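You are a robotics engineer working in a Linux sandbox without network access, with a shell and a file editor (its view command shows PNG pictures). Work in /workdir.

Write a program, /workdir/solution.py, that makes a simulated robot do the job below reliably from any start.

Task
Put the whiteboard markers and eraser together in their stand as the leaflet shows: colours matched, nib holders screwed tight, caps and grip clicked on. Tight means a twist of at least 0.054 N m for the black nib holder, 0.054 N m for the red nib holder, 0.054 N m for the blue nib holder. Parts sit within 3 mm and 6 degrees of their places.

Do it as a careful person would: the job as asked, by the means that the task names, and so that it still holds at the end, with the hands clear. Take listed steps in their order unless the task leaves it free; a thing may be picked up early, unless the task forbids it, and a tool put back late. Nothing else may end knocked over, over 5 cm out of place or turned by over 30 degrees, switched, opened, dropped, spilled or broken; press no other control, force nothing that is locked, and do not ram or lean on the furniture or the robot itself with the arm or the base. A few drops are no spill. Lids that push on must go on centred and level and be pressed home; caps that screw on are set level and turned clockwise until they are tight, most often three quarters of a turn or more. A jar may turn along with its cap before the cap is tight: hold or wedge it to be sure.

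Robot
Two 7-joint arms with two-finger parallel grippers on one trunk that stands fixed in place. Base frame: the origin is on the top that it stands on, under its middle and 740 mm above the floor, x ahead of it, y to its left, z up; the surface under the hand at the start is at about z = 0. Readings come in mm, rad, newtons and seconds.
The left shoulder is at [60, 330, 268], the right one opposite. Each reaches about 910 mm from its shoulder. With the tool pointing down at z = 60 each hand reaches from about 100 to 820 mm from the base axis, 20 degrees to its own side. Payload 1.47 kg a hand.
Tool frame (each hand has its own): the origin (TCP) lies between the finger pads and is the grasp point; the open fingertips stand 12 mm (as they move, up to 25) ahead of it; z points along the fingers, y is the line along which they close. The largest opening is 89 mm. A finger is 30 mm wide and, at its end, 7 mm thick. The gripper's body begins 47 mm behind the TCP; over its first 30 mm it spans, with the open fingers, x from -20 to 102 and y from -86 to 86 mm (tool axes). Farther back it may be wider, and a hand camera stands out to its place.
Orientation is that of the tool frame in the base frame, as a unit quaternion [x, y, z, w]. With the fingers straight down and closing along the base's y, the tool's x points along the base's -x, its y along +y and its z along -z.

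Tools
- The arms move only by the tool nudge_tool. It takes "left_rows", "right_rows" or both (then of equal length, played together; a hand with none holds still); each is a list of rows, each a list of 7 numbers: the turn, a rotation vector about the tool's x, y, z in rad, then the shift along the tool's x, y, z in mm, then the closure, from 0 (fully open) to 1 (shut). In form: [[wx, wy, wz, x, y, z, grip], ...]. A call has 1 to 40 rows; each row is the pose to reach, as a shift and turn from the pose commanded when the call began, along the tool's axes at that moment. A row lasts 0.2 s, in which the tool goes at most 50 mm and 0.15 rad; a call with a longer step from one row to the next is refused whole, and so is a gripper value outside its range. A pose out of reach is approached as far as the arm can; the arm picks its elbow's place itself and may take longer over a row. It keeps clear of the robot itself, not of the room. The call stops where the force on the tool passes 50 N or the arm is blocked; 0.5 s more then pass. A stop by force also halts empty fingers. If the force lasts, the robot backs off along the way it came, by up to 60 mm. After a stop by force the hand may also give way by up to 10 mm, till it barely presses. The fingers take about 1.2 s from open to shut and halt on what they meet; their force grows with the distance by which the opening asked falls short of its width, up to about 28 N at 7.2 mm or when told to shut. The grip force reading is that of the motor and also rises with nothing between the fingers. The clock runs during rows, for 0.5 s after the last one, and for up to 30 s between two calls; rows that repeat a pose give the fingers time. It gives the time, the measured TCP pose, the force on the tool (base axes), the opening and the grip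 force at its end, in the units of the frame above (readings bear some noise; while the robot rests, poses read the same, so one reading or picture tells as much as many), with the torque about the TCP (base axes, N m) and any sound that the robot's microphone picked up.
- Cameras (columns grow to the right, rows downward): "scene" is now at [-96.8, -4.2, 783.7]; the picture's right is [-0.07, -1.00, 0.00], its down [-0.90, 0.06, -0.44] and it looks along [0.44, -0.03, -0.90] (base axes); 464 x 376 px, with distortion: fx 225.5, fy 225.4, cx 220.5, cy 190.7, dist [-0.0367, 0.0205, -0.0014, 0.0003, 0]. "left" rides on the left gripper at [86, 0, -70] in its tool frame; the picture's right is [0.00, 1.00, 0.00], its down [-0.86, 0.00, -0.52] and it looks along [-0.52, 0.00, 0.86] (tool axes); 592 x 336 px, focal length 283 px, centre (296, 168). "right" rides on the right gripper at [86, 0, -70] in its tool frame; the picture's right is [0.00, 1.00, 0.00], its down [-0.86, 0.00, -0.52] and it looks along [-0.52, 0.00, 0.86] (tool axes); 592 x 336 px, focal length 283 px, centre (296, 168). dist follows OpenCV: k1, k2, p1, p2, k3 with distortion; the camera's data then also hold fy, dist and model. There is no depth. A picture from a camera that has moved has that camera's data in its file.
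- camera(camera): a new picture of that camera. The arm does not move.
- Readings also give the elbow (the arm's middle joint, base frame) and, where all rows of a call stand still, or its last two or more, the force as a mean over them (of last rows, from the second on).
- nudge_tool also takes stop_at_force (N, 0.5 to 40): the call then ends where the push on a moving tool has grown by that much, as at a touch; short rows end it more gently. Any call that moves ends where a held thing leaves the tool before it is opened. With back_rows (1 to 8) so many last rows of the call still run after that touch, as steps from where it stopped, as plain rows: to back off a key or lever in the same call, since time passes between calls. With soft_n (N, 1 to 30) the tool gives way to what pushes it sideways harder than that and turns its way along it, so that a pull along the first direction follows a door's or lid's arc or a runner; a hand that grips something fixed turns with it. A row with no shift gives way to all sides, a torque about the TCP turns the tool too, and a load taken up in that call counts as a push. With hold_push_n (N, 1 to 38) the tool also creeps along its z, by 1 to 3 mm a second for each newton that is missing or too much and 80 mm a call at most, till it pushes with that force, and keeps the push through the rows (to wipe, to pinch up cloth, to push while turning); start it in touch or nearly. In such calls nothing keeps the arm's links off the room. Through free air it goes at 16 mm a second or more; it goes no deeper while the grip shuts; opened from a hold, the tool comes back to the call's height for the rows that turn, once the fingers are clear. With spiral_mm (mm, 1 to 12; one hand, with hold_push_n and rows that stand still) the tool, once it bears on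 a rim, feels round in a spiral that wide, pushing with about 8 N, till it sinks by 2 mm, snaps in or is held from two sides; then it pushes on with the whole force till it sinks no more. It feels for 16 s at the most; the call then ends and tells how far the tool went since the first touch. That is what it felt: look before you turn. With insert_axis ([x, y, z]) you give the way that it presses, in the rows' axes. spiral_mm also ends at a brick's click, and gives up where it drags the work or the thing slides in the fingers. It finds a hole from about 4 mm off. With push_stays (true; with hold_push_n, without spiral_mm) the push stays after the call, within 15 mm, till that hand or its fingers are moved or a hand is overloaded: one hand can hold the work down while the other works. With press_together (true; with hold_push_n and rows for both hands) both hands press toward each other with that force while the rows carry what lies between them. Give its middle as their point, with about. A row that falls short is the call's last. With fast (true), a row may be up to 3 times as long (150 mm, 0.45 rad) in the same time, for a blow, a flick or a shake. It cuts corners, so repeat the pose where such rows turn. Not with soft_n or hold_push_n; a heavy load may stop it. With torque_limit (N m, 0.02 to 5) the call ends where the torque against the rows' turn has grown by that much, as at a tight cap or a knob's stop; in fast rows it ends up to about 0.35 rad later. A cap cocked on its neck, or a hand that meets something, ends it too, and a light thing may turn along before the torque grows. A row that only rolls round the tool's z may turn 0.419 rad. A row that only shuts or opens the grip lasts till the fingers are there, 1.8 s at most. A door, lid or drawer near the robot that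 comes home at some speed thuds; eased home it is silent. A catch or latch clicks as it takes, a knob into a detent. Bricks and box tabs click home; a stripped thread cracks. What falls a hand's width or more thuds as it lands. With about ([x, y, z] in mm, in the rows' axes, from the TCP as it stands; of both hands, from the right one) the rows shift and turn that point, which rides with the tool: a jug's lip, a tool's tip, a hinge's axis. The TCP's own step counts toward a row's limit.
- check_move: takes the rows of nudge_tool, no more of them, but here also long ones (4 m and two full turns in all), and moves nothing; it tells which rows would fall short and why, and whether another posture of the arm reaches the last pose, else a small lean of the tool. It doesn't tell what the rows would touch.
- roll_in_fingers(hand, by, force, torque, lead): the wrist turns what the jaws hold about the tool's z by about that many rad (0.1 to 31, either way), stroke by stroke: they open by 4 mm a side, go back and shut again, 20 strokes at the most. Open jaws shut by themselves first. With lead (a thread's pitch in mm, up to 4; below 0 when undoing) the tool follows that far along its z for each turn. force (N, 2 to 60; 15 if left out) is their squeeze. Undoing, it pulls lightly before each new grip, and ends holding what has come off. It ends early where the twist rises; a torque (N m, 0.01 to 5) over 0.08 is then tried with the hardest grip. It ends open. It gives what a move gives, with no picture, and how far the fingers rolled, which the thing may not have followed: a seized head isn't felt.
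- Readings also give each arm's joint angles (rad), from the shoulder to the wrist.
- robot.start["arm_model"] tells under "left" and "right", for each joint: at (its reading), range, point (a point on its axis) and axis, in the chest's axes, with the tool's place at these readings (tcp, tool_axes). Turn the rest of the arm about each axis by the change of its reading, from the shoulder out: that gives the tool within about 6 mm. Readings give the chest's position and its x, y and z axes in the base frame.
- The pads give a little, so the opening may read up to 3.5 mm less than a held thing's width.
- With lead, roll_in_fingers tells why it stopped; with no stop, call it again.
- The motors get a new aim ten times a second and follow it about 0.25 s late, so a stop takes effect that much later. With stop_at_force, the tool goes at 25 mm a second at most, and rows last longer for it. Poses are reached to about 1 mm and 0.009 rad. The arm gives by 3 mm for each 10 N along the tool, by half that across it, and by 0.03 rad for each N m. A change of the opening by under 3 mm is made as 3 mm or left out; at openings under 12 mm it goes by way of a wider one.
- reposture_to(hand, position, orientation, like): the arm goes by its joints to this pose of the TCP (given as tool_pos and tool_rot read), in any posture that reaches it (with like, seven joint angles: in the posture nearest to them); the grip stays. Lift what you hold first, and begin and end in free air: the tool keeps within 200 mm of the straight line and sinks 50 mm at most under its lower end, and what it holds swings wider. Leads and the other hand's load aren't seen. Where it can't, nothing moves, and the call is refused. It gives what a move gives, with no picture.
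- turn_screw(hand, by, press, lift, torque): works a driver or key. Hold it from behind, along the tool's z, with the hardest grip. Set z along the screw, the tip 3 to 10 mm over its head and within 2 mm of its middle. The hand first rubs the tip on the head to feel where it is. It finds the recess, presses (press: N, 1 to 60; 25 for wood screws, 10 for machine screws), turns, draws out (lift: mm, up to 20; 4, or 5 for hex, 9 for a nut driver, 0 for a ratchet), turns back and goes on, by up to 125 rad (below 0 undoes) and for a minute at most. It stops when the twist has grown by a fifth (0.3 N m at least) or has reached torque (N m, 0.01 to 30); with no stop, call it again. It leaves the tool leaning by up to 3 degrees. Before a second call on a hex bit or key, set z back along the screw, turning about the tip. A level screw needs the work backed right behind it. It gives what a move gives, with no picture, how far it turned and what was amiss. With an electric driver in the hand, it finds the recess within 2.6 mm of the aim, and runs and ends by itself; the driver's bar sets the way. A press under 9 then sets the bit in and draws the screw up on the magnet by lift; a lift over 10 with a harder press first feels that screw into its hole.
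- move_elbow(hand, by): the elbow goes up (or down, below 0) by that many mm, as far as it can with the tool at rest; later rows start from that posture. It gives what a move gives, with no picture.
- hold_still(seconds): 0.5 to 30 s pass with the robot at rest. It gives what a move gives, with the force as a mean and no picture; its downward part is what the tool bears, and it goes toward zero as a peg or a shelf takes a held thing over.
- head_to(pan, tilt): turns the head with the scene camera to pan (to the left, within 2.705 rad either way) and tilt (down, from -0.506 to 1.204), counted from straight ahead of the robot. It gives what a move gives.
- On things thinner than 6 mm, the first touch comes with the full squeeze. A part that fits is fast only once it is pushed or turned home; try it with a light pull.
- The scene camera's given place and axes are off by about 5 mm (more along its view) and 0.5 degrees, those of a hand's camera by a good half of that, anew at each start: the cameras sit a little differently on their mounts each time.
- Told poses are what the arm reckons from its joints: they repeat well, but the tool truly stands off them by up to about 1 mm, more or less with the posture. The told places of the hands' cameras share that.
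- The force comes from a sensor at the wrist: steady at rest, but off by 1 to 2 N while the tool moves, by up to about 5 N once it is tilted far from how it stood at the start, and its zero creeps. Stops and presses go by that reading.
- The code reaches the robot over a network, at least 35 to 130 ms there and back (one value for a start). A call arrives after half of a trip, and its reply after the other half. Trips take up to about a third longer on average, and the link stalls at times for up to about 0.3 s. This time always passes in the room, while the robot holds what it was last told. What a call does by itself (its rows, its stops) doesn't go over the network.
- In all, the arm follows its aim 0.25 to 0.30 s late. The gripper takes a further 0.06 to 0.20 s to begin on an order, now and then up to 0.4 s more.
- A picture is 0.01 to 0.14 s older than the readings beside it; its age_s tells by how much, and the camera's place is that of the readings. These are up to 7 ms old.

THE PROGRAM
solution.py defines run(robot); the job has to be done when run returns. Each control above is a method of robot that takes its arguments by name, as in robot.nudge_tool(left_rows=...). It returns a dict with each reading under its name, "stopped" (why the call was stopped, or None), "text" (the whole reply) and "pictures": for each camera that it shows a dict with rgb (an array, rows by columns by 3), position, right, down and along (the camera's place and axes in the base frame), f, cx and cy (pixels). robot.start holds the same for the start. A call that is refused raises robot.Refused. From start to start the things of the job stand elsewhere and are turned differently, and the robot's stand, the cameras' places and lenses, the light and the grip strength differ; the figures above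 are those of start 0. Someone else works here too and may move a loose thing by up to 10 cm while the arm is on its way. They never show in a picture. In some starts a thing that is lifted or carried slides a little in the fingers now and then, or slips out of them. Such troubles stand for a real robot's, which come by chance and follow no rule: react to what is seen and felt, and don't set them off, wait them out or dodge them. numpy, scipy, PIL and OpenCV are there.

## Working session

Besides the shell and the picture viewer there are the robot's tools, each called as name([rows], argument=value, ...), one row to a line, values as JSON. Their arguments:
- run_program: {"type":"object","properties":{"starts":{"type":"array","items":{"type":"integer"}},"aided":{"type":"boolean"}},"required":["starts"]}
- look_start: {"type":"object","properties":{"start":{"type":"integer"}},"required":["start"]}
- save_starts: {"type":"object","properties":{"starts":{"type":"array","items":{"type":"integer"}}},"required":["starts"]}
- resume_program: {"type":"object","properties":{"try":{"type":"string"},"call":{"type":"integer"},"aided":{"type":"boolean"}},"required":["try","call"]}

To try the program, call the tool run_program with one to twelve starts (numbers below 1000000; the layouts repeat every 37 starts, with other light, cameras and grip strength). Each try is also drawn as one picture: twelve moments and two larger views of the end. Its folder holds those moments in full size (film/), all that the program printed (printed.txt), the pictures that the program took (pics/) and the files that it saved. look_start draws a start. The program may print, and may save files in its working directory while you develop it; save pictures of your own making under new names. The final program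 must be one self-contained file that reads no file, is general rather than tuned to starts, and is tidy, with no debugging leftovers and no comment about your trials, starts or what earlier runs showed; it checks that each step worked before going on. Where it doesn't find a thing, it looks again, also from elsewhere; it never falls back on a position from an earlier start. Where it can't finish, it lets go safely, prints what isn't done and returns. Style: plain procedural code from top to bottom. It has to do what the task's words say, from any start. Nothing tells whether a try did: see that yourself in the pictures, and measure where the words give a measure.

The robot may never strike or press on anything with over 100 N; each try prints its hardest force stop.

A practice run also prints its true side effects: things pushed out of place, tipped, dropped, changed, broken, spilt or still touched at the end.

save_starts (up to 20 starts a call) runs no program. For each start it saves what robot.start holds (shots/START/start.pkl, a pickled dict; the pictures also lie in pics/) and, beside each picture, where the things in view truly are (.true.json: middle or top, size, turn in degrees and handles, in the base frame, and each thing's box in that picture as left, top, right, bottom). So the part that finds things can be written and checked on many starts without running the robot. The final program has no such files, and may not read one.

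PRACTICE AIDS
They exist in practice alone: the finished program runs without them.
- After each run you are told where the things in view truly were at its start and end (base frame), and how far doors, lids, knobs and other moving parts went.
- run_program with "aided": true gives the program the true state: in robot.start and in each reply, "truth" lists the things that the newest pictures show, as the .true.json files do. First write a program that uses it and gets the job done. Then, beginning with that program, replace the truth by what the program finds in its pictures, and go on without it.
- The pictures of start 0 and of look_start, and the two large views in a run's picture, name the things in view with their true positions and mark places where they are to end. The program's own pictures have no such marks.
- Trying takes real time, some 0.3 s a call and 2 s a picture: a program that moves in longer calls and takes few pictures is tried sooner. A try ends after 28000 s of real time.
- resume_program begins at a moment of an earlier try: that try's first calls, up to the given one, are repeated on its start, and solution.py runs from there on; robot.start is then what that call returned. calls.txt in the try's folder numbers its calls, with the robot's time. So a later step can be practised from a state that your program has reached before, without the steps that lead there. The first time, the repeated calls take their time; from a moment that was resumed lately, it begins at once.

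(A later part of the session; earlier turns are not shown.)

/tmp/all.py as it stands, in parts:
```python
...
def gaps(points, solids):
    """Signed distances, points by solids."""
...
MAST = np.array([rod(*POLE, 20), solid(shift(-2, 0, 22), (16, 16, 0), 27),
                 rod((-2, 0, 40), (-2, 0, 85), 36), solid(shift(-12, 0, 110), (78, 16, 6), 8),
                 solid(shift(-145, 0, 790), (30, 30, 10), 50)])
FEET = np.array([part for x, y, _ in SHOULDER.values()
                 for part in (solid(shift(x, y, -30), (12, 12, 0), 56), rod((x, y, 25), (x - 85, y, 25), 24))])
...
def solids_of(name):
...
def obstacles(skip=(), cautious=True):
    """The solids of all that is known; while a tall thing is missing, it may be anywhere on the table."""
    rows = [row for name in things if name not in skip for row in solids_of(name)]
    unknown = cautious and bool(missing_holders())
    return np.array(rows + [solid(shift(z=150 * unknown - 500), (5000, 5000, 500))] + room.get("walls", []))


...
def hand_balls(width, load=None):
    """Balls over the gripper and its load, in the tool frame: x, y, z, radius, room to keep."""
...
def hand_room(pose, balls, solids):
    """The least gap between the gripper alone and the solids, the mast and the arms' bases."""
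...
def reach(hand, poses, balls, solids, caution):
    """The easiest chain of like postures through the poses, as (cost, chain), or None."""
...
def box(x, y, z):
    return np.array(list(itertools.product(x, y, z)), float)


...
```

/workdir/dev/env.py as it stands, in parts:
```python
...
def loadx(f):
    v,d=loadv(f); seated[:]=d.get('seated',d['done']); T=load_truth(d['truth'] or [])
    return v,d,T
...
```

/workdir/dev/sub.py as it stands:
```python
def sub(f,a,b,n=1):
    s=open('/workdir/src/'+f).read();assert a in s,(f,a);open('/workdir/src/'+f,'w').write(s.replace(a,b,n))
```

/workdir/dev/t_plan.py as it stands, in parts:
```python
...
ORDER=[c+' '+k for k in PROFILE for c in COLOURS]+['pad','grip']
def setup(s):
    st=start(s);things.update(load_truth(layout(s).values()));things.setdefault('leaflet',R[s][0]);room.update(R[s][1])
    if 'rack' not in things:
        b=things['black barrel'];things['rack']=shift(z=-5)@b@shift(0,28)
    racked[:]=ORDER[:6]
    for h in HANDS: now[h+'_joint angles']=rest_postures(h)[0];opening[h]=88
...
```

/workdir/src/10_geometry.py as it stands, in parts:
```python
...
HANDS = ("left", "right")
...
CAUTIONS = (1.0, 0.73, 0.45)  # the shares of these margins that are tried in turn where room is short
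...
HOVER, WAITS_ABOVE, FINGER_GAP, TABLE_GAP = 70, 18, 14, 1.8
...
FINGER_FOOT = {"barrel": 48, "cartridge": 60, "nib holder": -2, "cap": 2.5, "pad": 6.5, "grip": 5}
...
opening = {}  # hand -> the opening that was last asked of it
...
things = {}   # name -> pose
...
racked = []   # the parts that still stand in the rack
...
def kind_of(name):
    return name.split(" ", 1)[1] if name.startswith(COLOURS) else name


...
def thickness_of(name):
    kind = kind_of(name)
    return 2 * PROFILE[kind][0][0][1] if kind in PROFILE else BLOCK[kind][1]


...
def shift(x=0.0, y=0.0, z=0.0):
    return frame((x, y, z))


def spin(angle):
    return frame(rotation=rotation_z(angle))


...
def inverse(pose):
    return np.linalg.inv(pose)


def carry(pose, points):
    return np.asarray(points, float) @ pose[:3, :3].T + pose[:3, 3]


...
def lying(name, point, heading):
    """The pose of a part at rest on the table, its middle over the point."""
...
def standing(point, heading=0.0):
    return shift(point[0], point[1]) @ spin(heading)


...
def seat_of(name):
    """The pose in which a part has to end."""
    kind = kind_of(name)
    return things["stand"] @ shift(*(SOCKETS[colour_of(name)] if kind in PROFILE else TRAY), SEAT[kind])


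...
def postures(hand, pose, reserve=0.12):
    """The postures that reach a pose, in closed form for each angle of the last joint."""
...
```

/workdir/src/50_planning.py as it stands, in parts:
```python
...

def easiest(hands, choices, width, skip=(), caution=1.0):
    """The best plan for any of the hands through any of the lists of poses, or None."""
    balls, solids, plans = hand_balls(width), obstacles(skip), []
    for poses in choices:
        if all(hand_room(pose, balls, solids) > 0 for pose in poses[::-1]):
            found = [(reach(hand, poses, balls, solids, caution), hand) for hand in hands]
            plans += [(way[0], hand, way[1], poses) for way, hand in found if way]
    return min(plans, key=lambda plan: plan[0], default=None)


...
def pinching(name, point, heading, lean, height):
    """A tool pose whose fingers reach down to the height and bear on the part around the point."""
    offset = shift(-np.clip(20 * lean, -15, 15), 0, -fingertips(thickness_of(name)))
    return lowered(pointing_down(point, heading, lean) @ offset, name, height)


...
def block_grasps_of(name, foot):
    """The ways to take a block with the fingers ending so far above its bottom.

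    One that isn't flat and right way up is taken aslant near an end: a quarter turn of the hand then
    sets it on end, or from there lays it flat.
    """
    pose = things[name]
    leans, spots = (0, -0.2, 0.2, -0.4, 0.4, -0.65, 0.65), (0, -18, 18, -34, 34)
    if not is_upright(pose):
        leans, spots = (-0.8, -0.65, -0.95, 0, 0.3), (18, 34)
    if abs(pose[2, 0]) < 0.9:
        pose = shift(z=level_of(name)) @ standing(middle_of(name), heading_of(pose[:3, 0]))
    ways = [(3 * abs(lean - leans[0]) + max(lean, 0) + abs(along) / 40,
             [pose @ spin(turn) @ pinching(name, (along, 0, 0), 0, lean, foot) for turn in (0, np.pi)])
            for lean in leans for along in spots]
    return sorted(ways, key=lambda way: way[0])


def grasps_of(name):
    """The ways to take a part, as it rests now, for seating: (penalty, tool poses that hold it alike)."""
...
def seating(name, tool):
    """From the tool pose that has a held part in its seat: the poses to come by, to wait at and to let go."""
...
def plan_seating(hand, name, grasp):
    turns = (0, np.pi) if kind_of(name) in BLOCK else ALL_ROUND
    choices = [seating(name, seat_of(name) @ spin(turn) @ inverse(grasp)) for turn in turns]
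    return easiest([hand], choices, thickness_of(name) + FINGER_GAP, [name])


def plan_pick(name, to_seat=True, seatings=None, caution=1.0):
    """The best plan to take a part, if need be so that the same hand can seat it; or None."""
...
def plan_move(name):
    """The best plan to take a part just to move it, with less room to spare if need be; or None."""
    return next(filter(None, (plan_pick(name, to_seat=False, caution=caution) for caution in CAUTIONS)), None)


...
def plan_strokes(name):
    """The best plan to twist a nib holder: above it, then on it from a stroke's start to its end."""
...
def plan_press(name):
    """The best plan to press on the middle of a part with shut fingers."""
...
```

```bash
cd /workdir; cat src/30_motion.py; cat dev/t_v.py; python dev/t_v.py 058_start793 "[0,46,49]" 1.5 2 2>&1 | tail -3
```

```text
# ----------------------------------------------------------------------------------------- motion

def ask(robot, control, **arguments):
    """Call a control and keep its readings; None if it is refused."""
    try:
        reply = getattr(robot, control)(**arguments)
    except robot.Refused as why:
        note("refused", control, why)  # dbg
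        return None
    now.update({key: value for key, value in reply.items() if key != "pictures"})
    sounds.extend(word for line in reply["text"].splitlines() if "heard" in line for word in re.findall("[a-z]+", line))
    if reply["stopped"] or "heard" in reply["text"]: note("  *", control, reply["stopped"], [line for line in reply["text"].splitlines() if "heard" in line]) if "as much as was asked" not in (reply["stopped"] or "") else 0  # dbg
    TRUTH[0] = reply.get("truth", TRUTH[0])  # dbg
    for hand in held: note("      hold", held[hand][0], HOLD(hand), control) if HOLD(hand) else 0  # dbg
    for hand in [hand for hand in held if width_of(hand) < 6 or "left the tool" in (reply["stopped"] or "")]:
        note("LOST", held[hand][0], tool_of(hand)[:3, 3])  # dbg
        name, grasp = held.pop(hand)
        last_seen[name] = let_go_at[name] = middle_of(name, tool_of(hand) @ grasp)
        oriented.pop(name, None)
    return reply


def joints_of(hand):
    return np.array(now[hand + "_joint angles"], float)


def tool_of(hand):
    return frame(now[hand + "_tool_pos"], Rotation.from_quat(now[hand + "_tool_rot"]).as_matrix())


def width_of(hand):
    return now[hand + "_grip_width"]


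def force_on(hand):
    return np.array(now[hand + "_wrist_force"], float)


def balls_of(hand):
    return hand_balls(width_of(hand), held.get(hand))


def row(hand, turn=(0, 0, 0), move=(0, 0, 0)):
    return [float(value) for value in (*turn, *move, np.clip(1 - opening[hand] / FULLY_OPEN, 0, 1))]


def nudge(robot, hand, rows, **options):
    return ask(robot, "nudge_tool", **{hand + "_rows": rows}, **options)


def set_fingers(robot, hand, width):
    for _ in range(3):
        if opening[hand] == width and width_of(hand) > width - 4:
            return
        opening[hand] = width
        nudge(robot, hand, [row(hand)])


def glide(robot, hand, pose, step=25.0, **options):
    """One straight move of the tool; tells whether it ran to its end."""
    here = tool_of(hand)
    turn, move = turn_between(here, pose), carry(inverse(here), pose[:3, 3])
    count = int(np.clip(np.ceil(max(np.linalg.norm(move) / step, np.linalg.norm(turn) / 0.12)), 1, 40))
    reply = nudge(robot, hand, [row(hand, turn * k / count, move * k / count) for k in range(1, count + 1)], **options)
    return bool(reply) and not reply["stopped"]


def step(robot, hand, moves):
    """Shift the tool through points that are given in base axes, from where it was last told to be."""
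    nudge(robot, hand, [row(hand, move=move) for move in np.array(moves, float) @ tool_of(hand)[:3, :3]])


def is_at(hand, pose, within=1.0):
    here = tool_of(hand)
    return distance(here, pose) < within and np.linalg.norm(turn_between(here, pose)) < within / 60


def settle(robot, hand, pose, within=1.0, **options):
    """Go straight to a pose and take out what the move left over."""
    for _ in range(3):
        if is_at(hand, pose, within):
            return True
        if not glide(robot, hand, pose, **options):
            return False
    return is_at(hand, pose, 2 * within + 1)


def find_way(hand, goal, solids, other_arm):
    """Postures that lead from the present one to the goal along free straight lines, or None."""
    start, balls = joints_of(hand), balls_of(hand)
    ends = np.minimum(clearances(hand, np.array([start, goal]), balls, solids, other_arm), 0) - 1
    weights = np.array([1, 1, 0.8, 0.8, 0.5, 0.5, 0.25])

    def free(a, b):
        count = int(np.linalg.norm((b - a) * weights) / 0.035) + 2
        for stride in (5, 1):
            way = a + np.linspace(0, 1, count)[::-stride, None] * (b - a)
            from_ends = np.linalg.norm((way[:, None] - [start, goal]) * weights, axis=2)
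            wanted = np.minimum((ends + 60 * from_ends[..., None]).min(1), 15)
            if (clearances(hand, way, balls, solids, other_arm) < wanted).any():
                return False
        return True

    if ends[1].min() < -BODY_MARGIN:
        return None
    if free(start, goal):
        return [goal]
    trees = [[[start]], [[goal]]]
    for attempt in range(500):
        grown, met = trees[attempt % 2], trees[1 - attempt % 2]
        base = grown[chance.integers(len(grown))][-1]
        tool = tool_at(hand, base)
        above = postures(hand, shift(*chance.normal(130 * (UP if attempt % 4 < 2 else -tool[:3, 2]), 50)) @ tool)
        if len(above) and attempt % 6 < 4:
            sample = above[np.argmin(np.linalg.norm(above - base - chance.normal(0, 0.2, 7), axis=1))]
        else:
            sample = base + chance.random() * (met[0][0] - base) * 0.6 + chance.normal(0, 0.2, 7) / weights
            sample = np.clip(sample, LOWEST + 0.1, HIGHEST - 0.1)
        branch = min(grown, key=lambda way: np.linalg.norm((way[-1] - sample) * weights))
        if not free(branch[-1], sample):
            continue
        grown.append(branch + [sample])
        for twig in sorted(met, key=lambda way: np.linalg.norm((way[-1] - sample) * weights))[:2]:
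            if free(sample, twig[-1]):
                way = (grown[-1] + twig[::-1])[::1 - 2 * (attempt % 2)]
                short, i = [], 0
                while i < len(way) - 1:
                    i = next(j for j in range(len(way) - 1, i, -1) if j == i + 1 or free(way[i], way[j]))
                    short.append(way[i])
                return short
    return None


def apart(hand, first, second):
    """The farthest that any part of an arm is from its place in another posture."""
    centres = arm_balls(hand, np.array([first, second]), PALM_BALLS)[0]
    return np.linalg.norm(centres[0] - centres[1], axis=1).max()


def follow(robot, hand, goal):
    """Bring the arm into a posture, in steps short enough for it to keep to the planned way."""
    limits = np.array([0.8, 0.7, 0.9, 0.9, 1.1, 1.1, 2.0])
    for stride in (1, 0.6, 0.4, 0.3):
        if apart(hand, joints_of(hand), goal) < 8:
            return True
        way = find_way(hand, goal, obstacles(), arm_solids(OTHER[hand]))
        if way is None:
            note("no way", hand, joints_of(hand), goal)  # dbg
            return False
        steps = []
        for a, b in zip([joints_of(hand)] + way, way):
            steps += list(np.linspace(a, b, int((abs(b - a) / limits).max() / stride) + 2)[1:])
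        for posture in steps:
            pose = tool_at(hand, posture)
            reply = ask(robot, "reposture_to", hand=hand, position=pose[:3, 3].tolist(),
                        orientation=Rotation.from_matrix(pose[:3, :3]).as_quat().tolist(), like=posture.tolist())
            if not reply and posture is steps[-1] and apart(hand, joints_of(hand), goal) < 120:
                note("last step", hand, apart(hand, joints_of(hand), goal))  # dbg
                return glide(robot, hand, pose, 12, stop_at_force=5)  # a straight move may come closer to the body
            if not reply or reply["stopped"] or apart(hand, joints_of(hand), posture) > 45:
                note("off the way", hand, reply and reply["stopped"], posture, joints_of(hand))  # dbg
                break
        else:
            return True
        if is_at(hand, tool_at(hand, goal), 3):
            return True
    return False


def rest_postures(hand):
    """Postures that keep an idle arm high and turned away from the work, the best first."""
    return [np.array([swing, lean, 0, bend, 0, 3 - lean - bend, joints_of(hand)[6]])
            for forms in (((0.1, 1.55), (-0.25, 1.55)), ((0.55, 1.1), (-0.7, 1.7)))
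            for swing in (-1.6, -2.1, -1.2, -2.6, -2.9, -0.8, -0.4, 0, 0.4, 0.8) for lean, bend in forms]


def stand_aside(robot, hand, needed=()):
    """Rest an arm where it leaves room for the postures that the other arm needs."""
    other, choices = OTHER[hand], rest_postures(hand)
    free = clearances(hand, np.array(choices), balls_of(hand), obstacles(), COLUMN[other]).min(1) > 20
    choices = [posture for posture, fits in zip(choices, free) if fits]
    choices.sort(key=lambda posture: apart(hand, posture, joints_of(hand)) > AT_REST)
    if len(needed):
        centres, radii, _ = arm_balls(other, np.array(needed), balls_of(other))
        choices.sort(key=lambda posture: -min(least_gap(centres, radii, arm_solids(hand, posture)).min(), 40))
    return any(apart(hand, posture, joints_of(hand)) <= AT_REST or follow(robot, hand, posture) for posture in choices[:3])


def travel(robot, hand, chain):
    """Go to the first posture of a chain, with the other arm clear of all of it."""
    if not stand_aside(robot, OTHER[hand], chain):
        stand_aside(robot, hand)
        stand_aside(robot, OTHER[hand], chain)
    return follow(robot, hand, chain[0])


def reach(hand, poses, balls, solids, caution):
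    """The easiest chain of like postures through the poses, as (cost, chain), or None."""
    options = [postures(hand, pose) for pose in poses]
    if not all(len(many) for many in options):
        return None
    chains = [options[-1]]
    for many, pose, later in zip(options[-2::-1], poses[-2::-1], poses[:0:-1]):
        change = np.linalg.norm(chains[0][:, None] - many[None], axis=2)
        allowed = 0.25 + distance(pose, later) / 130 + 1.5 * np.linalg.norm(turn_between(pose, later))
        alike = change.min(1) < allowed
        chains = [many[change.argmin(1)[alike]]] + [chain[alike] for chain in chains]
    if not len(chains[0]):
        return None
    costs = (strain(hand, chains[0]) + strain(hand, chains[-1])) / 2
    costs += 0.06 * np.linalg.norm(chains[0] - joints_of(hand), axis=1)
    order = np.flatnonzero(costs < 3.5)
    for _, arm, chain, way in shunned:
        if distance(way[0], poses[0]) < 80:
            costs += 0.6 * (np.linalg.norm(turn_between(way[0], poses[0])) < 0.1)
            costs += 1.0 * (arm == hand) * (abs(chains[0] - chain[0]).max(1) < 0.35)
    order = order[np.argsort(costs[order])]
    order = order[np.unique((np.linspace(0, 1, 20) ** 2 * (len(order) - 1)).astype(int))] if len(order) else order
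    for many in chains[::-1]:
        if len(order):
            spare = clearances(hand, many[order], balls, solids, COLUMN[OTHER[hand]], caution).min(1)
            costs[order] += 0.02 * np.clip(15 - spare, 0, None)
            order = order[spare > 0]
    if not len(order):
        return None
    best = order[np.argmin(costs[order])]
    return costs[best], [many[best] for many in chains]


# t_v.py run ids [scale] [cols] : picture with believed (yellow), truth (green) and refit (magenta) stand, plus believed parts
import sys
exec(open('/workdir/dev/env.py').read())
run=sys.argv[1]; ids=eval(sys.argv[2]); sc=float(sys.argv[3]) if len(sys.argv)>3 else 1; cols=int(sys.argv[4]) if len(sys.argv)>4 else 2
ims=[]
for i in ids:
    v,d,T=loadx(f'/workdir/runs/{run}/v{i:03d}.pkl')
    items=[]
    for n in things:
        if n not in('leaflet',) and not (n=='rack' and not racked): items.append((shape_of(n),things[n],(0,255,255)))
    for h,(n,g) in held.items(): items.append((shape_of(n),tool_of(h)@g,(255,255,0)))
    if 'stand' in things:
        p,s,a,si=match_holder(v,'stand',things['stand']); items.append((shape_of('stand'),p,(255,0,255)))
        if 'stand' in T: print(i,'believed-true',(inverse(T['stand'])@things['stand'])[:2,3],'fit-true',(inverse(T['stand'])@p)[:2,3],'%.2f %.2f %.2f'%(s,a,si))
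    ims.append(show(v,items,sc))
sheet(ims,cols,labels=ids)
  File "<string>", line 45, in loadx
  File "<string>", line 32, in loadv
FileNotFoundError: [Errno 2] No such file or directory: '/workdir/runs/058_start793/v000.pkl'
```

```bash
cd /workdir; python dev/t_v.py 058_start793 "[46,49]" 1.3 2 2>&1 | tail -3
cat > /tmp/t1.py <<'E'
exec(open('/workdir/dev/env.py').read())
v,d,T=loadx('/workdir/runs/058_start793/v049.pkl')
for h in HANDS: opening[h]=88
print(things['stand'].round(2)); print(seat_of('pad')[:3,3])
print({n:things[n][:3,3].round(0) for n in things})
for pen,tools in grasps_of('pad'):
    for hand in HANDS:
        g=inverse(tools[0])@things['pad']
        out=[]
        for turn in (0,np.pi):
            poses=seating('pad',seat_of('pad')@spin(turn)@inverse(g))
            balls=hand_balls(58); solids=obstacles(['pad'])
            out.append((round(min(hand_room(p,balls,solids) for p in poses),1), [len(postures(hand,p)) for p in poses], [ (lambda r:r and round(r[0],1))(reach(hand,poses,balls,solids,c)) for c in CAUTIONS]))
        print('%.2f'%pen,hand[0],out)
E
python /tmp/t1.py | cut -c1-250
```

```text
46 believed-true [-0.81  0.48] fit-true [0.01 0.58] 1.00 1.00 0.12
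49 believed-true [-0.81  0.48] fit-true [-0.65 -0.41] 0.97 0.97 0.24
[[ -0.68  -0.73   0.   188.2 ]
 [  0.73  -0.68  -0.   -26.92]
 [  0.     0.     1.     0.  ]
 [  0.     0.     0.     1.  ]]
[128.    37.26  31.  ]
{'leaflet': array([505.,  59.,   0.]), 'stand': array([188., -27.,   0.]), 'rack': array([413., 169.,  -0.]), 'grip': array([ 371., -477.,    0.]), 'black barrel': array([ 264., -120.,    8.]), 'red barrel': array([225., -78.,   8.]), 'blue barrel': 
0.00 l [(np.float64(-26.0), [183, 190, 198], [None, None, None]), (np.float64(-8.8), [183, 191, 201], [None, None, None])]
0.00 r [(np.float64(-26.0), [189, 188, 167], [None, None, None]), (np.float64(-8.8), [177, 175, 151], [None, None, None])]
0.45 l [(np.float64(-15.1), [178, 185, 191], [None, None, None]), (np.float64(-20.4), [182, 192, 201], [None, None, None])]
0.45 r [(np.float64(-15.1), [197, 194, 191], [None, None, None]), (np.float64(-20.4), [168, 156, 163], [None, None, None])]
0.45 l [(np.float64(-20.4), [182, 192, 201], [None, None, None]), (np.float64(0.8), [180, 189, 197], [None, None, np.float64(1.1)])]
0.45 r [(np.float64(-20.4), [181, 171, 177], [None, None, None]), (np.float64(0.8), [185, 181, 179], [None, None, np.float64(0.5)])]
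0.60 l [(np.float64(-16.3), [189, 188, 208], [None, None, None]), (np.float64(-1.9), [187, 194, 200], [None, None, None])]
0.60 r [(np.float64(-16.3), [158, 152, 172], [None, None, None]), (np.float64(-1.9), [180, 185, 188], [None, None, None])]
0.80 l [(np.float64(-18.9), [182, 187, 190], [None, None, None]), (np.float64(-16.3), [178, 188, 208], [None, None, None])]
0.80 r [(np.float64(-18.9), [184, 191, 199], [None, None, None]), (np.float64(-16.3), [150, 139, 158], [None, None, None])]
0.85 l [(np.float64(-11.5), [179, 185, 189], [None, None, None]), (np.float64(-20.8), [183, 190, 203], [None, None, None])]
0.85 r [(np.float64(-11.5), [198, 199, 196], [None, None, None]), (np.float64(-20.8), [158, 137, 164], [None, None, None])]
0.85 l [(np.float64(-20.8), [183, 190, 203], [None, None, None]), (np.float64(-12.3), [183, 191, 198], [None, None, None])]
0.85 r [(np.float64(-20.8), [172, 151, 179], [None, None, None]), (np.float64(-12.3), [188, 185, 182], [None, None, None])]
1.05 l [(np.float64(-9.1), [183, 191, 204], [None, None, None]), (np.float64(-12.4), [186, 194, 199], [None, None, None])]
1.05 r [(np.float64(-9.1), [169, 158, 171], [None, None, None]), (np.float64(-12.4), [182, 184, 180], [None, None, None])]
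1.05 l [(np.float64(-20.2), [190, 180, 203], [None, None, None]), (np.float64(-17.9), [187, 201, 204], [None, None, None])]
1.05 r [(np.float64(-20.2), [147, 160, 174], [None, None, None]), (np.float64(-17.9), [177, 183, 190], [None, None, None])]
1.20 l [(np.float64(-22.1), [153, 139, 130], [None, None, None]), (np.float64(-19.1), [194, 196, 193], [None, None, None])]
1.20 r [(np.float64(-22.1), [139, 161, 170], [None, None, None]), (np.float64(-19.1), [181, 187, 192], [None, None, None])]
1.25 l [(np.float64(-15.9), [180, 191, 193], [None, None, None]), (np.float64(-20.2), [179, 169, 203], [None, None, None])]
1.25 r [(np.float64(-15.9), [181, 190, 197], [None, None, None]), (np.float64(-20.2), [139, 147, 161], [None, None, None])]
1.25 l [(np.float64(-28.8), [182, 189, 192], [None, None, None]), (np.float64(-4.6), [180, 191, 204], [None, None, None])]
1.25 r [(np.float64(-28.8), [195, 198, 194], [None, None, None]), (np.float64(-4.6), [160, 144, 157], [None, None, None])]
1.45 l [(np.float64(-4.8), [179, 188, 204], [None, None, None]), (np.float64(-20.2), [184, 194, 200], [None, None, None])]
1.45 r [(np.float64(-4.8), [179, 175, 167], [None, None, None]), (np.float64(-20.2), [185, 178, 160], [None, None, None])]
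1.45 l [(np.float64(-12.5), [192, 154, 133], [None, None, None]), (np.float64(-26.7), [197, 198, 197], [None, None, None])]
1.45 r [(np.float64(-12.5), [138, 162, 173], [None, None, None]), (np.float64(-26.7), [176, 179, 188], [None, None, None])]
1.60 l [(np.float64(-22.9), [186, 194, 194], [None, None, None]), (np.float64(-22.1), [149, 132, 121], [None, None, None])]
1.60 r [(np.float64(-22.9), [189, 197, 201], [None, None, None]), (np.float64(-22.1), [141, 160, 170], [None, None, None])]
1.65 l [(np.float64(-25.8), [188, 188, 196], [None, None, None]), (np.float64(-12.5), [183, 143, 122], [None, None, None])]
1.65 r [(np.float64(-25.8), [182, 187, 198], [None, None, None]), (np.float64(-12.5), [133, 151, 161], [None, None, None])]
1.65 l [(np.float64(-20.2), [182, 191, 195], [None, None, None]), (np.float64(2.7), [179, 188, 205], [None, np.float64(1.5), np.float64(1.4)])]
1.65 r [(np.float64(-20.2), [197, 191, 172], [None, None, None]), (np.float64(2.7), [171, 160, 152], [None, np.float64(0.5), np.float64(0.4)])]
1.65 l [(np.float64(-13.1), [195, 163, 167], [None, None, None]), (np.float64(-4.8), [200, 205, 201], [None, None, None])]
1.65 r [(np.float64(-13.1), [138, 160, 173], [None, None, None]), (np.float64(-4.8), [182, 185, 202], [None, None, None])]
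1.65 l [(np.float64(-15.9), [130, 119, 122], [None, None, None]), (np.float64(-31.9), [187, 187, 178], [None, None, None])]
1.65 r [(np.float64(-15.9), [146, 161, 163], [None, None, None]), (np.float64(-31.9), [183, 188, 192], [None, None, None])]
1.95 l [(np.float64(-18.6), [129, 168, 200], [None, None, None]), (np.float64(-31.7), [144, 143, 144], [None, None, None])]
1.95 r [(np.float64(-18.6), [143, 141, 141], [None, None, None]), (np.float64(-31.7), [210, 209, 213], [None, None, None])]
2.05 l [(np.float64(-2.2), [189, 190, 263], [None, None, None]), (np.float64(-15.5), [193, 206, 206], [None, None, None])]
2.05 r [(np.float64(-2.2), [143, 154, 171], [None, None, None]), (np.float64(-15.5), [179, 195, 208], [None, None, None])]
2.05 l [(np.float64(-4.3), [117, 109, 117], [None, None, None]), (np.float64(-23.3), [180, 172, 164], [None, None, None])]
2.05 r [(np.float64(-4.3), [146, 155, 157], [None, None, None]), (np.float64(-23.3), [181, 189, 192], [None, None, None])]
2.05 l [(np.float64(-22.1), [183, 188, 179], [None, None, None]), (np.float64(-15.9), [136, 134, 124], [None, None, None])]
2.05 r [(np.float64(-22.1), [192, 197, 200], [None, None, None]), (np.float64(-15.9), [156, 167, 167], [None, None, None])]
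2.05 l [(np.float64(-24.6), [191, 196, 201], [None, None, None]), (np.float64(-13.1), [184, 152, 156], [None, None, None])]
2.05 r [(np.float64(-24.6), [189, 193, 208], [None, None, None]), (np.float64(-13.1), [137, 154, 164], [None, None, None])]
2.40 l [(np.float64(-23.1), [131, 243, 230], [None, None, None]), (np.float64(-27.8), [166, 160, 153], [None, None, None])]
2.40 r [(np.float64(-23.1), [152, 152, 151], [None, None, None]), (np.float64(-27.8), [195, 199, 210], [None, None, None])]
2.40 l [(np.float64(-5.5), [127, 154, 172], [None, None, None]), (np.float64(-34.8), [126, 132, 136], [None, None, None])]
2.40 r [(np.float64(-5.5), [130, 131, 136], [None, None, None]), (np.float64(-34.8), [213, 220, 224], [None, None, None])]
2.45 l [(np.float64(-28.3), [180, 173, 166], [None, None, None]), (np.float64(-4.3), [133, 131, 139], [None, None, None])]
2.45 r [(np.float64(-28.3), [189, 197, 199], [None, None, None]), (np.float64(-4.3), [158, 163, 161], [None, None, None])]
2.45 l [(np.float64(-26.7), [186, 197, 196], [None, None, None]), (np.float64(-2.2), [178, 179, 263], [None, None, None])]
2.45 r [(np.float64(-26.7), [184, 202, 213], [None, None, None]), (np.float64(-2.2), [141, 146, 160], [None, None, None])]
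2.60 l [(np.float64(-26.5), [146, 145, 147], [None, None, None]), (np.float64(-18.6), [151, 190, 206], [None, None, None])]
2.60 r [(np.float64(-26.5), [219, 217, 222], [None, None, None]), (np.float64(-18.6), [165, 157, 155], [None, None, None])]
2.80 l [(np.float64(-12.2), [162, 271, 220], [None, None, None]), (np.float64(-13.6), [183, 176, 169], [None, None, None])]
2.80 r [(np.float64(-12.2), [154, 158, 156], [None, None, None]), (np.float64(-13.6), [189, 204, 217], [None, None, None])]
2.80 l [(np.float64(3.1), [128, 143, 155], [None, np.float64(3.7), np.float64(3.5)]), (np.float64(-30.6), [116, 125, 129], [None, None, None])]
2.80 r [(np.float64(3.1), [118, 124, 129], [None, np.float64(1.5), np.float64(1.3)]), (np.float64(-30.6), [220, 220, 227], [None, None, None])]
3.05 l [(np.float64(-34.8), [128, 134, 138], [None, None, None]), (np.float64(-5.5), [149, 176, 186], [None, None, None])]
3.05 r [(np.float64(-34.8), [222, 228, 230], [None, None, None]), (np.float64(-5.5), [152, 151, 152], [None, None, None])]
3.05 l [(np.float64(-23.0), [168, 162, 156], [None, None, None]), (np.float64(-23.1), [153, 249, 226], [None, None, None])]
3.05 r [(np.float64(-23.0), [203, 207, 216], [None, None, None]), (np.float64(-23.1), [172, 166, 161], [None, None, None])]
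3.45 l [(np.float64(-30.6), [124, 127, 131], [None, None, None]), (np.float64(3.1), [150, 165, 169], [None, np.float64(3.8), np.float64(3.6)])]
3.45 r [(np.float64(-30.6), [227, 226, 231], [None, None, None]), (np.float64(3.1), [140, 146, 147], [None, np.float64(0.9), np.float64(0.7)])]
3.45 l [(np.float64(-28.8), [184, 178, 172], [None, None, None]), (np.float64(-12.2), [172, 271, 209], [None, None, None])]
3.45 r [(np.float64(-28.8), [198, 213, 224], [None, None, None]), (np.float64(-12.2), [172, 170, 166], [None, None, None])]
```

View /workdir/view/a.png

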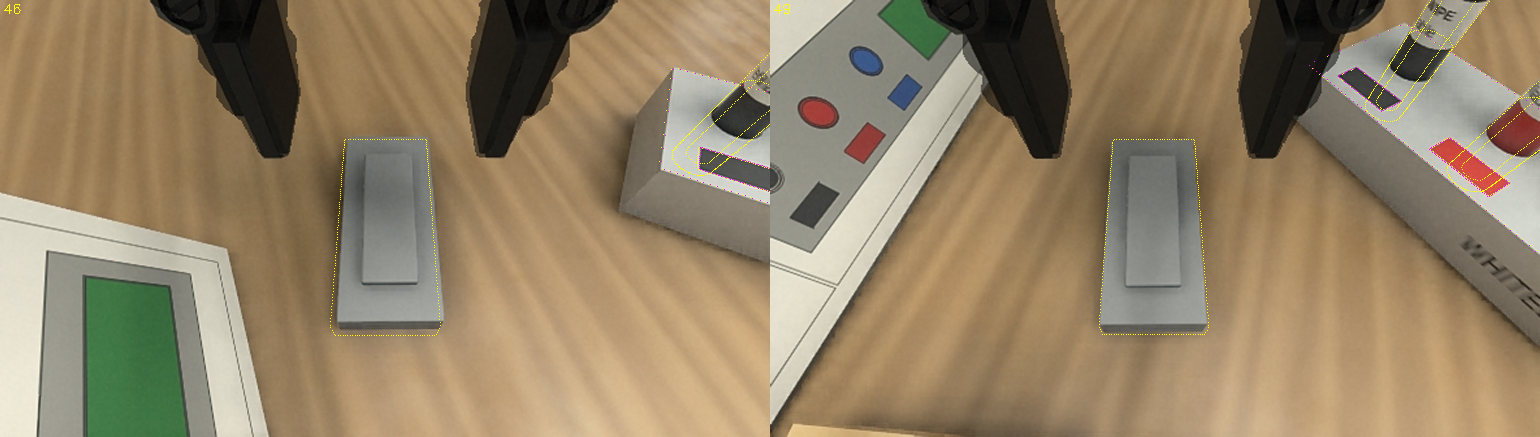

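```bash
cd /workdir; grep -A14 "===== pad" runs/050_start349/log.txt | cut -c1-160 | head -40
cat > /tmp/t2.py <<'E'
exec(open('/workdir/dev/env.py').read())
v,d,T=loadx('/workdir/runs/058_start793/v049.pkl')
for h in HANDS: opening[h]=88
for name in ('pad','grip'):
  things[name]=standing((400,0,0))
  for width in (58,52):
    print(name,width)
    balls=hand_balls(width); solids=obstacles([name])
    for lean in (-.65,-.5,-.4,-.3,-.2,-.1,0,.1,.2,.3,.4,.5,.65):
      for turn in (0,np.pi):
        out=[]
        for along in (-42,-34,-26,-18,-9,0,9,18,26,34,42):
            tool=things[name]@pinching(name,(along,0,0),0,lean,FINGER_FOOT[name]); g=inverse(tool)@things[name]
            poses=seating(name,seat_of(name)@spin(turn)@inverse(g))
            r=min(hand_room(p,balls,solids) for p in poses)
            m=min((gaps(carry(p,balls[:,:3]),MAST).min(1)-balls[:,3]).min() for p in poses)
            out.append('%3.0f/%-3.0f'%(r,m) if r>0 else '   .   ')
        if any('/' in o for o in out): print('%5.2f %d'%(lean,turn),*out)
  things[name]=seat_of(name)
E
python /tmp/t2.py | cut -c1-250
```

```text
 974.8 ===== pad
 974.8 plan pad right (1.65, np.float64(0.3), np.float64(0.66))
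 989.9 picture 47 right
 989.9    tracked pad 1.0 0.6556016597510373
 989.9    hollow pad -0.00 -0.93
 989.9    noted pad ['[ 1.3  1.1 -2. ]'] r 158 oriented [-0.  0.  1.]
 998.1 gripped pad right 44.5 [ 0.62 -0.51  0.22] [ 0.8  0.1 -0.5]
1005.5 picture 48 right
1005.5    follow stand [ 1.46 -3.03] 0.1 sup 0.98 agr 1.00 sight 0.48 r 180 steep 0.56
1009.2 felt True -0.7 [ 1.  -0.2  0.3]
1013.8 down pad True [-0.86 -0.69 -0.  ] [-0.6  0.1  1.1] 44.0
1016.8 picture 49 right
1016.8    follow stand [-0.55  0.16] 0.1 sup 0.99 agr 0.99 sight 0.75 r 203 steep 0.68
1016.8    shown pad 0.37
1016.8 ===== grip
pad 58
-0.65 0    .       .       .       .       .       .       .       .      0/3     3/9     3/15 
-0.50 0    .       .       .       .       .       .       .       .       .       .      3/9  
-0.40 0   3/7      .       .       .       .       .       .       .       .       .      1/4  
-0.30 0   1/11     .       .       .       .       .       .       .       .       .       .   
 0.00 3    .       .       .       .       .       .       .      1/7      .       .       .   
 0.10 3    .       .       .       .       .       .       .       .      2/8      .       .   
 0.20 3    .       .       .       .       .       .       .       .      1/4     3/10    2/17 
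 0.30 3    .       .       .       .       .       .       .       .       .      2/5     3/11 
 0.40 3   1/4      .       .       .       .       .       .       .       .       .      3/7  
 0.50 3   3/9      .       .       .       .       .       .       .       .       .       .   
 0.65 3   3/15    3/9     0/3      .       .       .       .       .       .       .       .   
pad 52
-0.65 0    .       .       .       .       .       .       .       .      1/4     2/10    2/16 
-0.50 0   1/4      .       .       .       .       .       .       .       .      1/4     2/9  
-0.40 0   2/9      .       .       .       .       .       .       .       .       .      2/5  
-0.30 0   1/13     .       .       .       .       .       .       .       .       .       .   
 0.00 3    .       .       .       .       .       .       .      1/8      .       .       .   
 0.10 3    .       .       .       .       .       .       .      1/4     2/10     .       .   
 0.20 3    .       .       .       .       .       .       .       .      2/5     2/11    2/18 
 0.30 3    .       .       .       .       .       .       .       .       .      2/7     2/13 
 0.40 3   2/5      .       .       .       .       .       .       .       .       .      2/9  
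 0.50 3   2/9     1/4      .       .       .       .       .       .       .       .      1/4  
 0.65 3   2/16    2/10    1/4      .       .       .       .       .       .       .       .   
grip 58
-0.65 0    .       .       .       .       .       .       .       .      2/5     7/10   12/13 
-0.50 0   3/6      .       .       .       .       .       .       .       .      3/6     9/12 
-0.40 0   8/11    3/6      .       .       .       .       .       .       .      0/3     6/9  
-0.40 3    .       .       .      0/3      .       .       .       .       .       .       .   
-0.30 0  12/16    7/10    3/6      .       .       .       .       .       .       .      3/6  
-0.30 3    .       .       .       .      2/6      .       .       .       .       .       .   
-0.20 0  11/21    8/14    5/9     2/5      .       .       .       .       .       .       .   
-0.20 3    .       .       .       .      0/3     4/8      .       .       .       .       .   
-0.10 0   4/26    5/19    0/13     .       .       .       .       .       .       .       .   
-0.10 3    .       .       .       .       .      2/5     6/10     .       .       .       .   
 0.00 3    .       .       .       .       .       .      3/6     8/11    3/17     .       .   
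 0.10 3    .       .       .       .       .       .      0/3     5/8    10/13    7/19    3/26 
 0.20 3    .       .       .       .       .       .       .      2/5     6/9    11/14   11/21 
 0.30 3   3/6      .       .       .       .       .       .       .      3/6     7/10   12/16 
 0.40 3   6/9     0/3      .       .       .       .       .       .       .      3/6     8/11 
 0.50 3   9/12    3/6      .       .       .       .       .       .       .       .      3/6  
 0.65 3  12/13    7/10    2/5      .       .       .       .       .       .       .       .   
grip 52
-0.65 0    .       .       .       .       .       .       .       .      2/5     8/11    9/16 
-0.50 0   4/7      .       .       .       .       .       .       .       .      3/6     9/12 
-0.40 0   9/12    4/7      .       .       .       .       .       .       .      1/4     6/9  
-0.40 3    .       .       .      0/4      .       .       .       .       .       .       .   
-0.30 0   9/16    8/11    3/6      .       .       .       .       .       .       .      3/6  
-0.30 3    .       .       .       .      2/6      .       .       .       .       .       .   
-0.20 0   9/21    8/15    5/10    2/5      .       .       .       .       .       .       .   
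-0.20 3    .       .       .       .      0/3     4/8      .       .       .       .       .   
-0.10 0   4/26    5/19    0/13     .       .       .       .       .       .       .       .   
-0.10 3    .       .       .       .       .      2/5     6/10     .       .       .       .   
 0.00 3    .       .       .       .       .       .      3/6     8/11    3/17     .       .   
 0.10 3    .       .       .       .       .       .      0/3     5/8     9/13    7/19    3/26 
 0.20 3    .       .       .       .       .       .       .      2/5     7/10    9/15    9/21 
 0.30 3   3/6      .       .       .       .       .       .       .      3/6     8/11    9/16 
 0.40 3   6/9     1/4      .       .       .       .       .       .       .      4/7     9/12 
 0.50 3   9/12    3/6      .       .       .       .       .       .       .       .      4/7  
 0.65 3   9/16    8/11    2/5      .       .       .       .       .       .       .       .   
```

```bash
cd /workdir; cp -r src /tmp/src_ctx14; python - <<'E'
exec(open('/workdir/dev/sub.py').read())
sub('50_planning.py','''(0, -18, 18, -34, 34)
''','''(0, -18, 18, -34, 34, -42, 42)
''')
sub('50_planning.py','''    return easiest([hand], choices, thickness_of(name) + FINGER_GAP, [name])


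def plan_pick''','''    return first_of(easiest([hand], choices, thickness_of(name) + FINGER_GAP, [name], caution) for caution in CAUTIONS)


def plan_pick''')
sub('50_planning.py','''    return next(filter(None, (plan_pick(name, to_seat=False, caution=caution) for caution in CAUTIONS)), None)
''','''    return first_of(plan_pick(name, to_seat=False, caution=caution) for caution in CAUTIONS)
''')
sub('50_planning.py','''def easiest(hands,''','''def first_of(plans):
    return next(filter(None, plans), None)


def easiest(hands,''')
sub('30_motion.py','''    return costs[best], [many[best] for many in chains]''','''    return costs[best] + 4 * (1 - caution), [many[best] for many in chains]''')
E
cat dev/truthlib.py | head -60; cat dev/layouts.py; nproc
```

```text
def truth_name(n):
    n=n.replace('marker ','').replace('ink ','').replace('felt ','').replace('eraser ','').replace('refill ','')
    return n
def truth_pose(t):
    n=truth_name(t['name']);c=t['centre'];y=np.radians(t['yaw']);k=kind_of(n)
    if k=='leaflet': return n,shift(c[0],c[1])@spin(y+np.pi/2)@shift(-96.5)
    if k in BLOCK or t['tilt']<30: return n,shift(c[0],c[1],t['foot_top_z'][0])@spin(y)
    return n,lying(n,c,y+(np.pi if k=='cap' else 0))
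def load_truth(ts):
    return dict(truth_pose(t) for t in ts)
import json,pickle,numpy as np
def layout(s):
    d={}
    for c in ['left','right','scene']:
        for x in json.load(open(f'/workdir/shots/{s}/pics/000_{c}.true.json'))['things']: d[x['name']]=x
    return d
if __name__=='__main__':
    import cv2
    S=np.full((5*330,8*390,3),255,np.uint8)
    for s in range(37):
        d=layout(s); st=pickle.load(open(f'/workdir/shots/{s}/start.pkl','rb'))
        im=np.full((330,390,3),245,np.uint8)
        k=0.3
        P=lambda x,y:(int(195-y*k),int(250-x*k))
        for y in (330,-330): cv2.circle(im,P(60,y),int(65*k),(120,120,120),-1)
        cv2.circle(im,P(0,0),int(50*k),(120,90,90),-1)
        for n,x in d.items():
            col=(0,0,255) if n.startswith('red') else (255,0,0) if n.startswith('blue') else (0,150,0) if 'grip' in n else (0,0,0)
            a=np.radians(x['yaw']); c=np.array(x['centre'][:2]); sx,sy=x['size'][:2]
            if x['tilt']>45 and 'leaflet' not in n: sx=x['size'][2]
            pts=[c+np.array([np.cos(a),np.sin(a)])*sx/2*i+np.array([-np.sin(a),np.cos(a)])*sy/2*j for i,j in((1,1),(1,-1),(-1,-1),(-1,1))]
            cv2.polylines(im,[np.array([P(*p) for p in pts])],True,col,1)
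        for h in('left','right'):
            p=st[h+'_tool_pos']; cv2.drawMarker(im,P(p[0],p[1]),(0,160,255))
        cv2.putText(im,str(s),(5,20),0,0.7,(0,0,0),2)
        cv2.rectangle(im,(0,0),(389,329),(0,0,0))
        S[(s//8)*330:(s//8+1)*330,(s%8)*390:(s%8+1)*390]=im
        print(s,len(d),st['left_tool_pos'],st['right_tool_pos'],st['pictures']['scene']['position'],st['pictures']['scene']['f'],st['pictures']['left']['f'],st['pictures']['right']['f'],st['head pan, tilt'], d.get('leaflet',{}).get('centre'),d.get('leaflet',{}).get('size'),d.get('leaflet',{}).get('yaw'))
    cv2.imwrite('/workdir/view/a.png',S[:,:1560]);cv2.imwrite('/workdir/view/b.png',S[:1320,1560:])
2
```

```bash
cd /workdir; cat > dev/t_seat.py <<'E'
# seatability of every part with the stand displaced
exec(open('/workdir/dev/t_plan.py').read().split("if __name__")[0])
import io,contextlib
rng=np.random.default_rng(int(sys.argv[3]) if len(sys.argv)>3 else 1); amp=float(sys.argv[2])
for s in eval(sys.argv[1]):
  for k in range(2):
    setup(s); t=time.time(); out=[]
    for _ in range(50):
        P=things['stand']@shift(*rng.uniform(-amp,amp,2))@spin(rng.uniform(-.04,.04))
        pts=carry(P,box(np.linspace(-150,150,21),(-38,0,38),[20]))
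        if gaps(pts,np.vstack([MAST,FEET,*solids_of('leaflet'),*solids_of('rack')])).min()>5: break
    things['stand']=P
    for n in ORDER:
        if n not in ORDER[:6]: things.pop(n,None)
    for n in ORDER:
        things[n]=standing((330,0,0)) if n in ORDER[:6] else lying(n,(330,0,0),0)
        best=None
        for pen,tools in grasps_of(n):
            if best and pen>best: break
            for h in HANDS:
                p=plan_seating(h,n,inverse(tools[0])@things[n])
                if p and (not best or p[0]+pen<best): best=p[0]+pen
        if not best: out.append('**NOSEAT '+n)
        elif best>2.2: out.append('%s %.1f'%(n,best))
        things[n]=seat_of(n)
        if n in racked: racked.remove(n)
        if kind_of(n)=='nib holder':
            p=plan_strokes(n)
            if not p or len(p[3])<8 or p[0]>2: out.append('[screw %s %s]'%(n,p and (len(p[3]),round(p[0],1))))
        if kind_of(n) in('cap','grip'):
            p=plan_press(n)
            if not p or p[3][0][2,2]>-.99 or p[0]>2: out.append('[press %s %s]'%(n,p and round(p[0],1)))
    if out: print(s,P[:2,3].round(),*out,'%.0fs'%(time.time()-t),flush=True)
E
(python dev/t_seat.py "range(0,37,2)" 8 > /tmp/s1.txt 2>&1 &) ; timeout 560 python dev/t_seat.py "range(1,37,2)" 8 > /tmp/s2.txt 2>&1; cat /tmp/s1.txt /tmp/s2.txt | cut -c1-220
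```

```text
8 [ 451. -179.] [screw black nib holder (13, np.float64(2.4))] 8s
12 [260. 255.] [screw black nib holder (13, np.float64(2.8))] 19s
12 [262. 255.] [screw black nib holder (13, np.float64(2.8))] 24s
30 [ 88. 152.] [screw blue nib holder (13, np.float64(3.5))] 8s
30 [ 77. 148.] [screw blue nib holder (13, np.float64(3.5))] 9s
34 [ 196. -189.] [screw red nib holder (13, np.float64(2.5))] [screw blue nib holder (13, np.float64(2.2))] 12s
34 [ 200. -197.] [screw black nib holder (13, np.float64(2.2))] [screw red nib holder (13, np.float64(2.5))] [screw blue nib holder (13, np.float64(2.3))] 11s
1 [ 179. -235.] [screw black nib holder None] [screw red nib holder None] [screw blue nib holder (8, np.float64(2.4))] [press black cap 1.4] [press red cap 0.8] 11s
1 [ 188. -227.] [screw black nib holder (6, np.float64(3.3))] [screw red nib holder (6, np.float64(2.5))] [press black cap 3.1] 13s
3 [252. 168.] [screw black nib holder (6, np.float64(1.4))] 13s
3 [241. 177.] [screw black nib holder (6, np.float64(3.5))] [screw red nib holder (13, np.float64(4.0))] 10s
25 [274. 244.] [screw black nib holder (13, np.float64(2.5))] 18s
25 [278. 258.] [screw black nib holder (13, np.float64(2.4))] [screw red nib holder (13, np.float64(2.3))] 16s
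```

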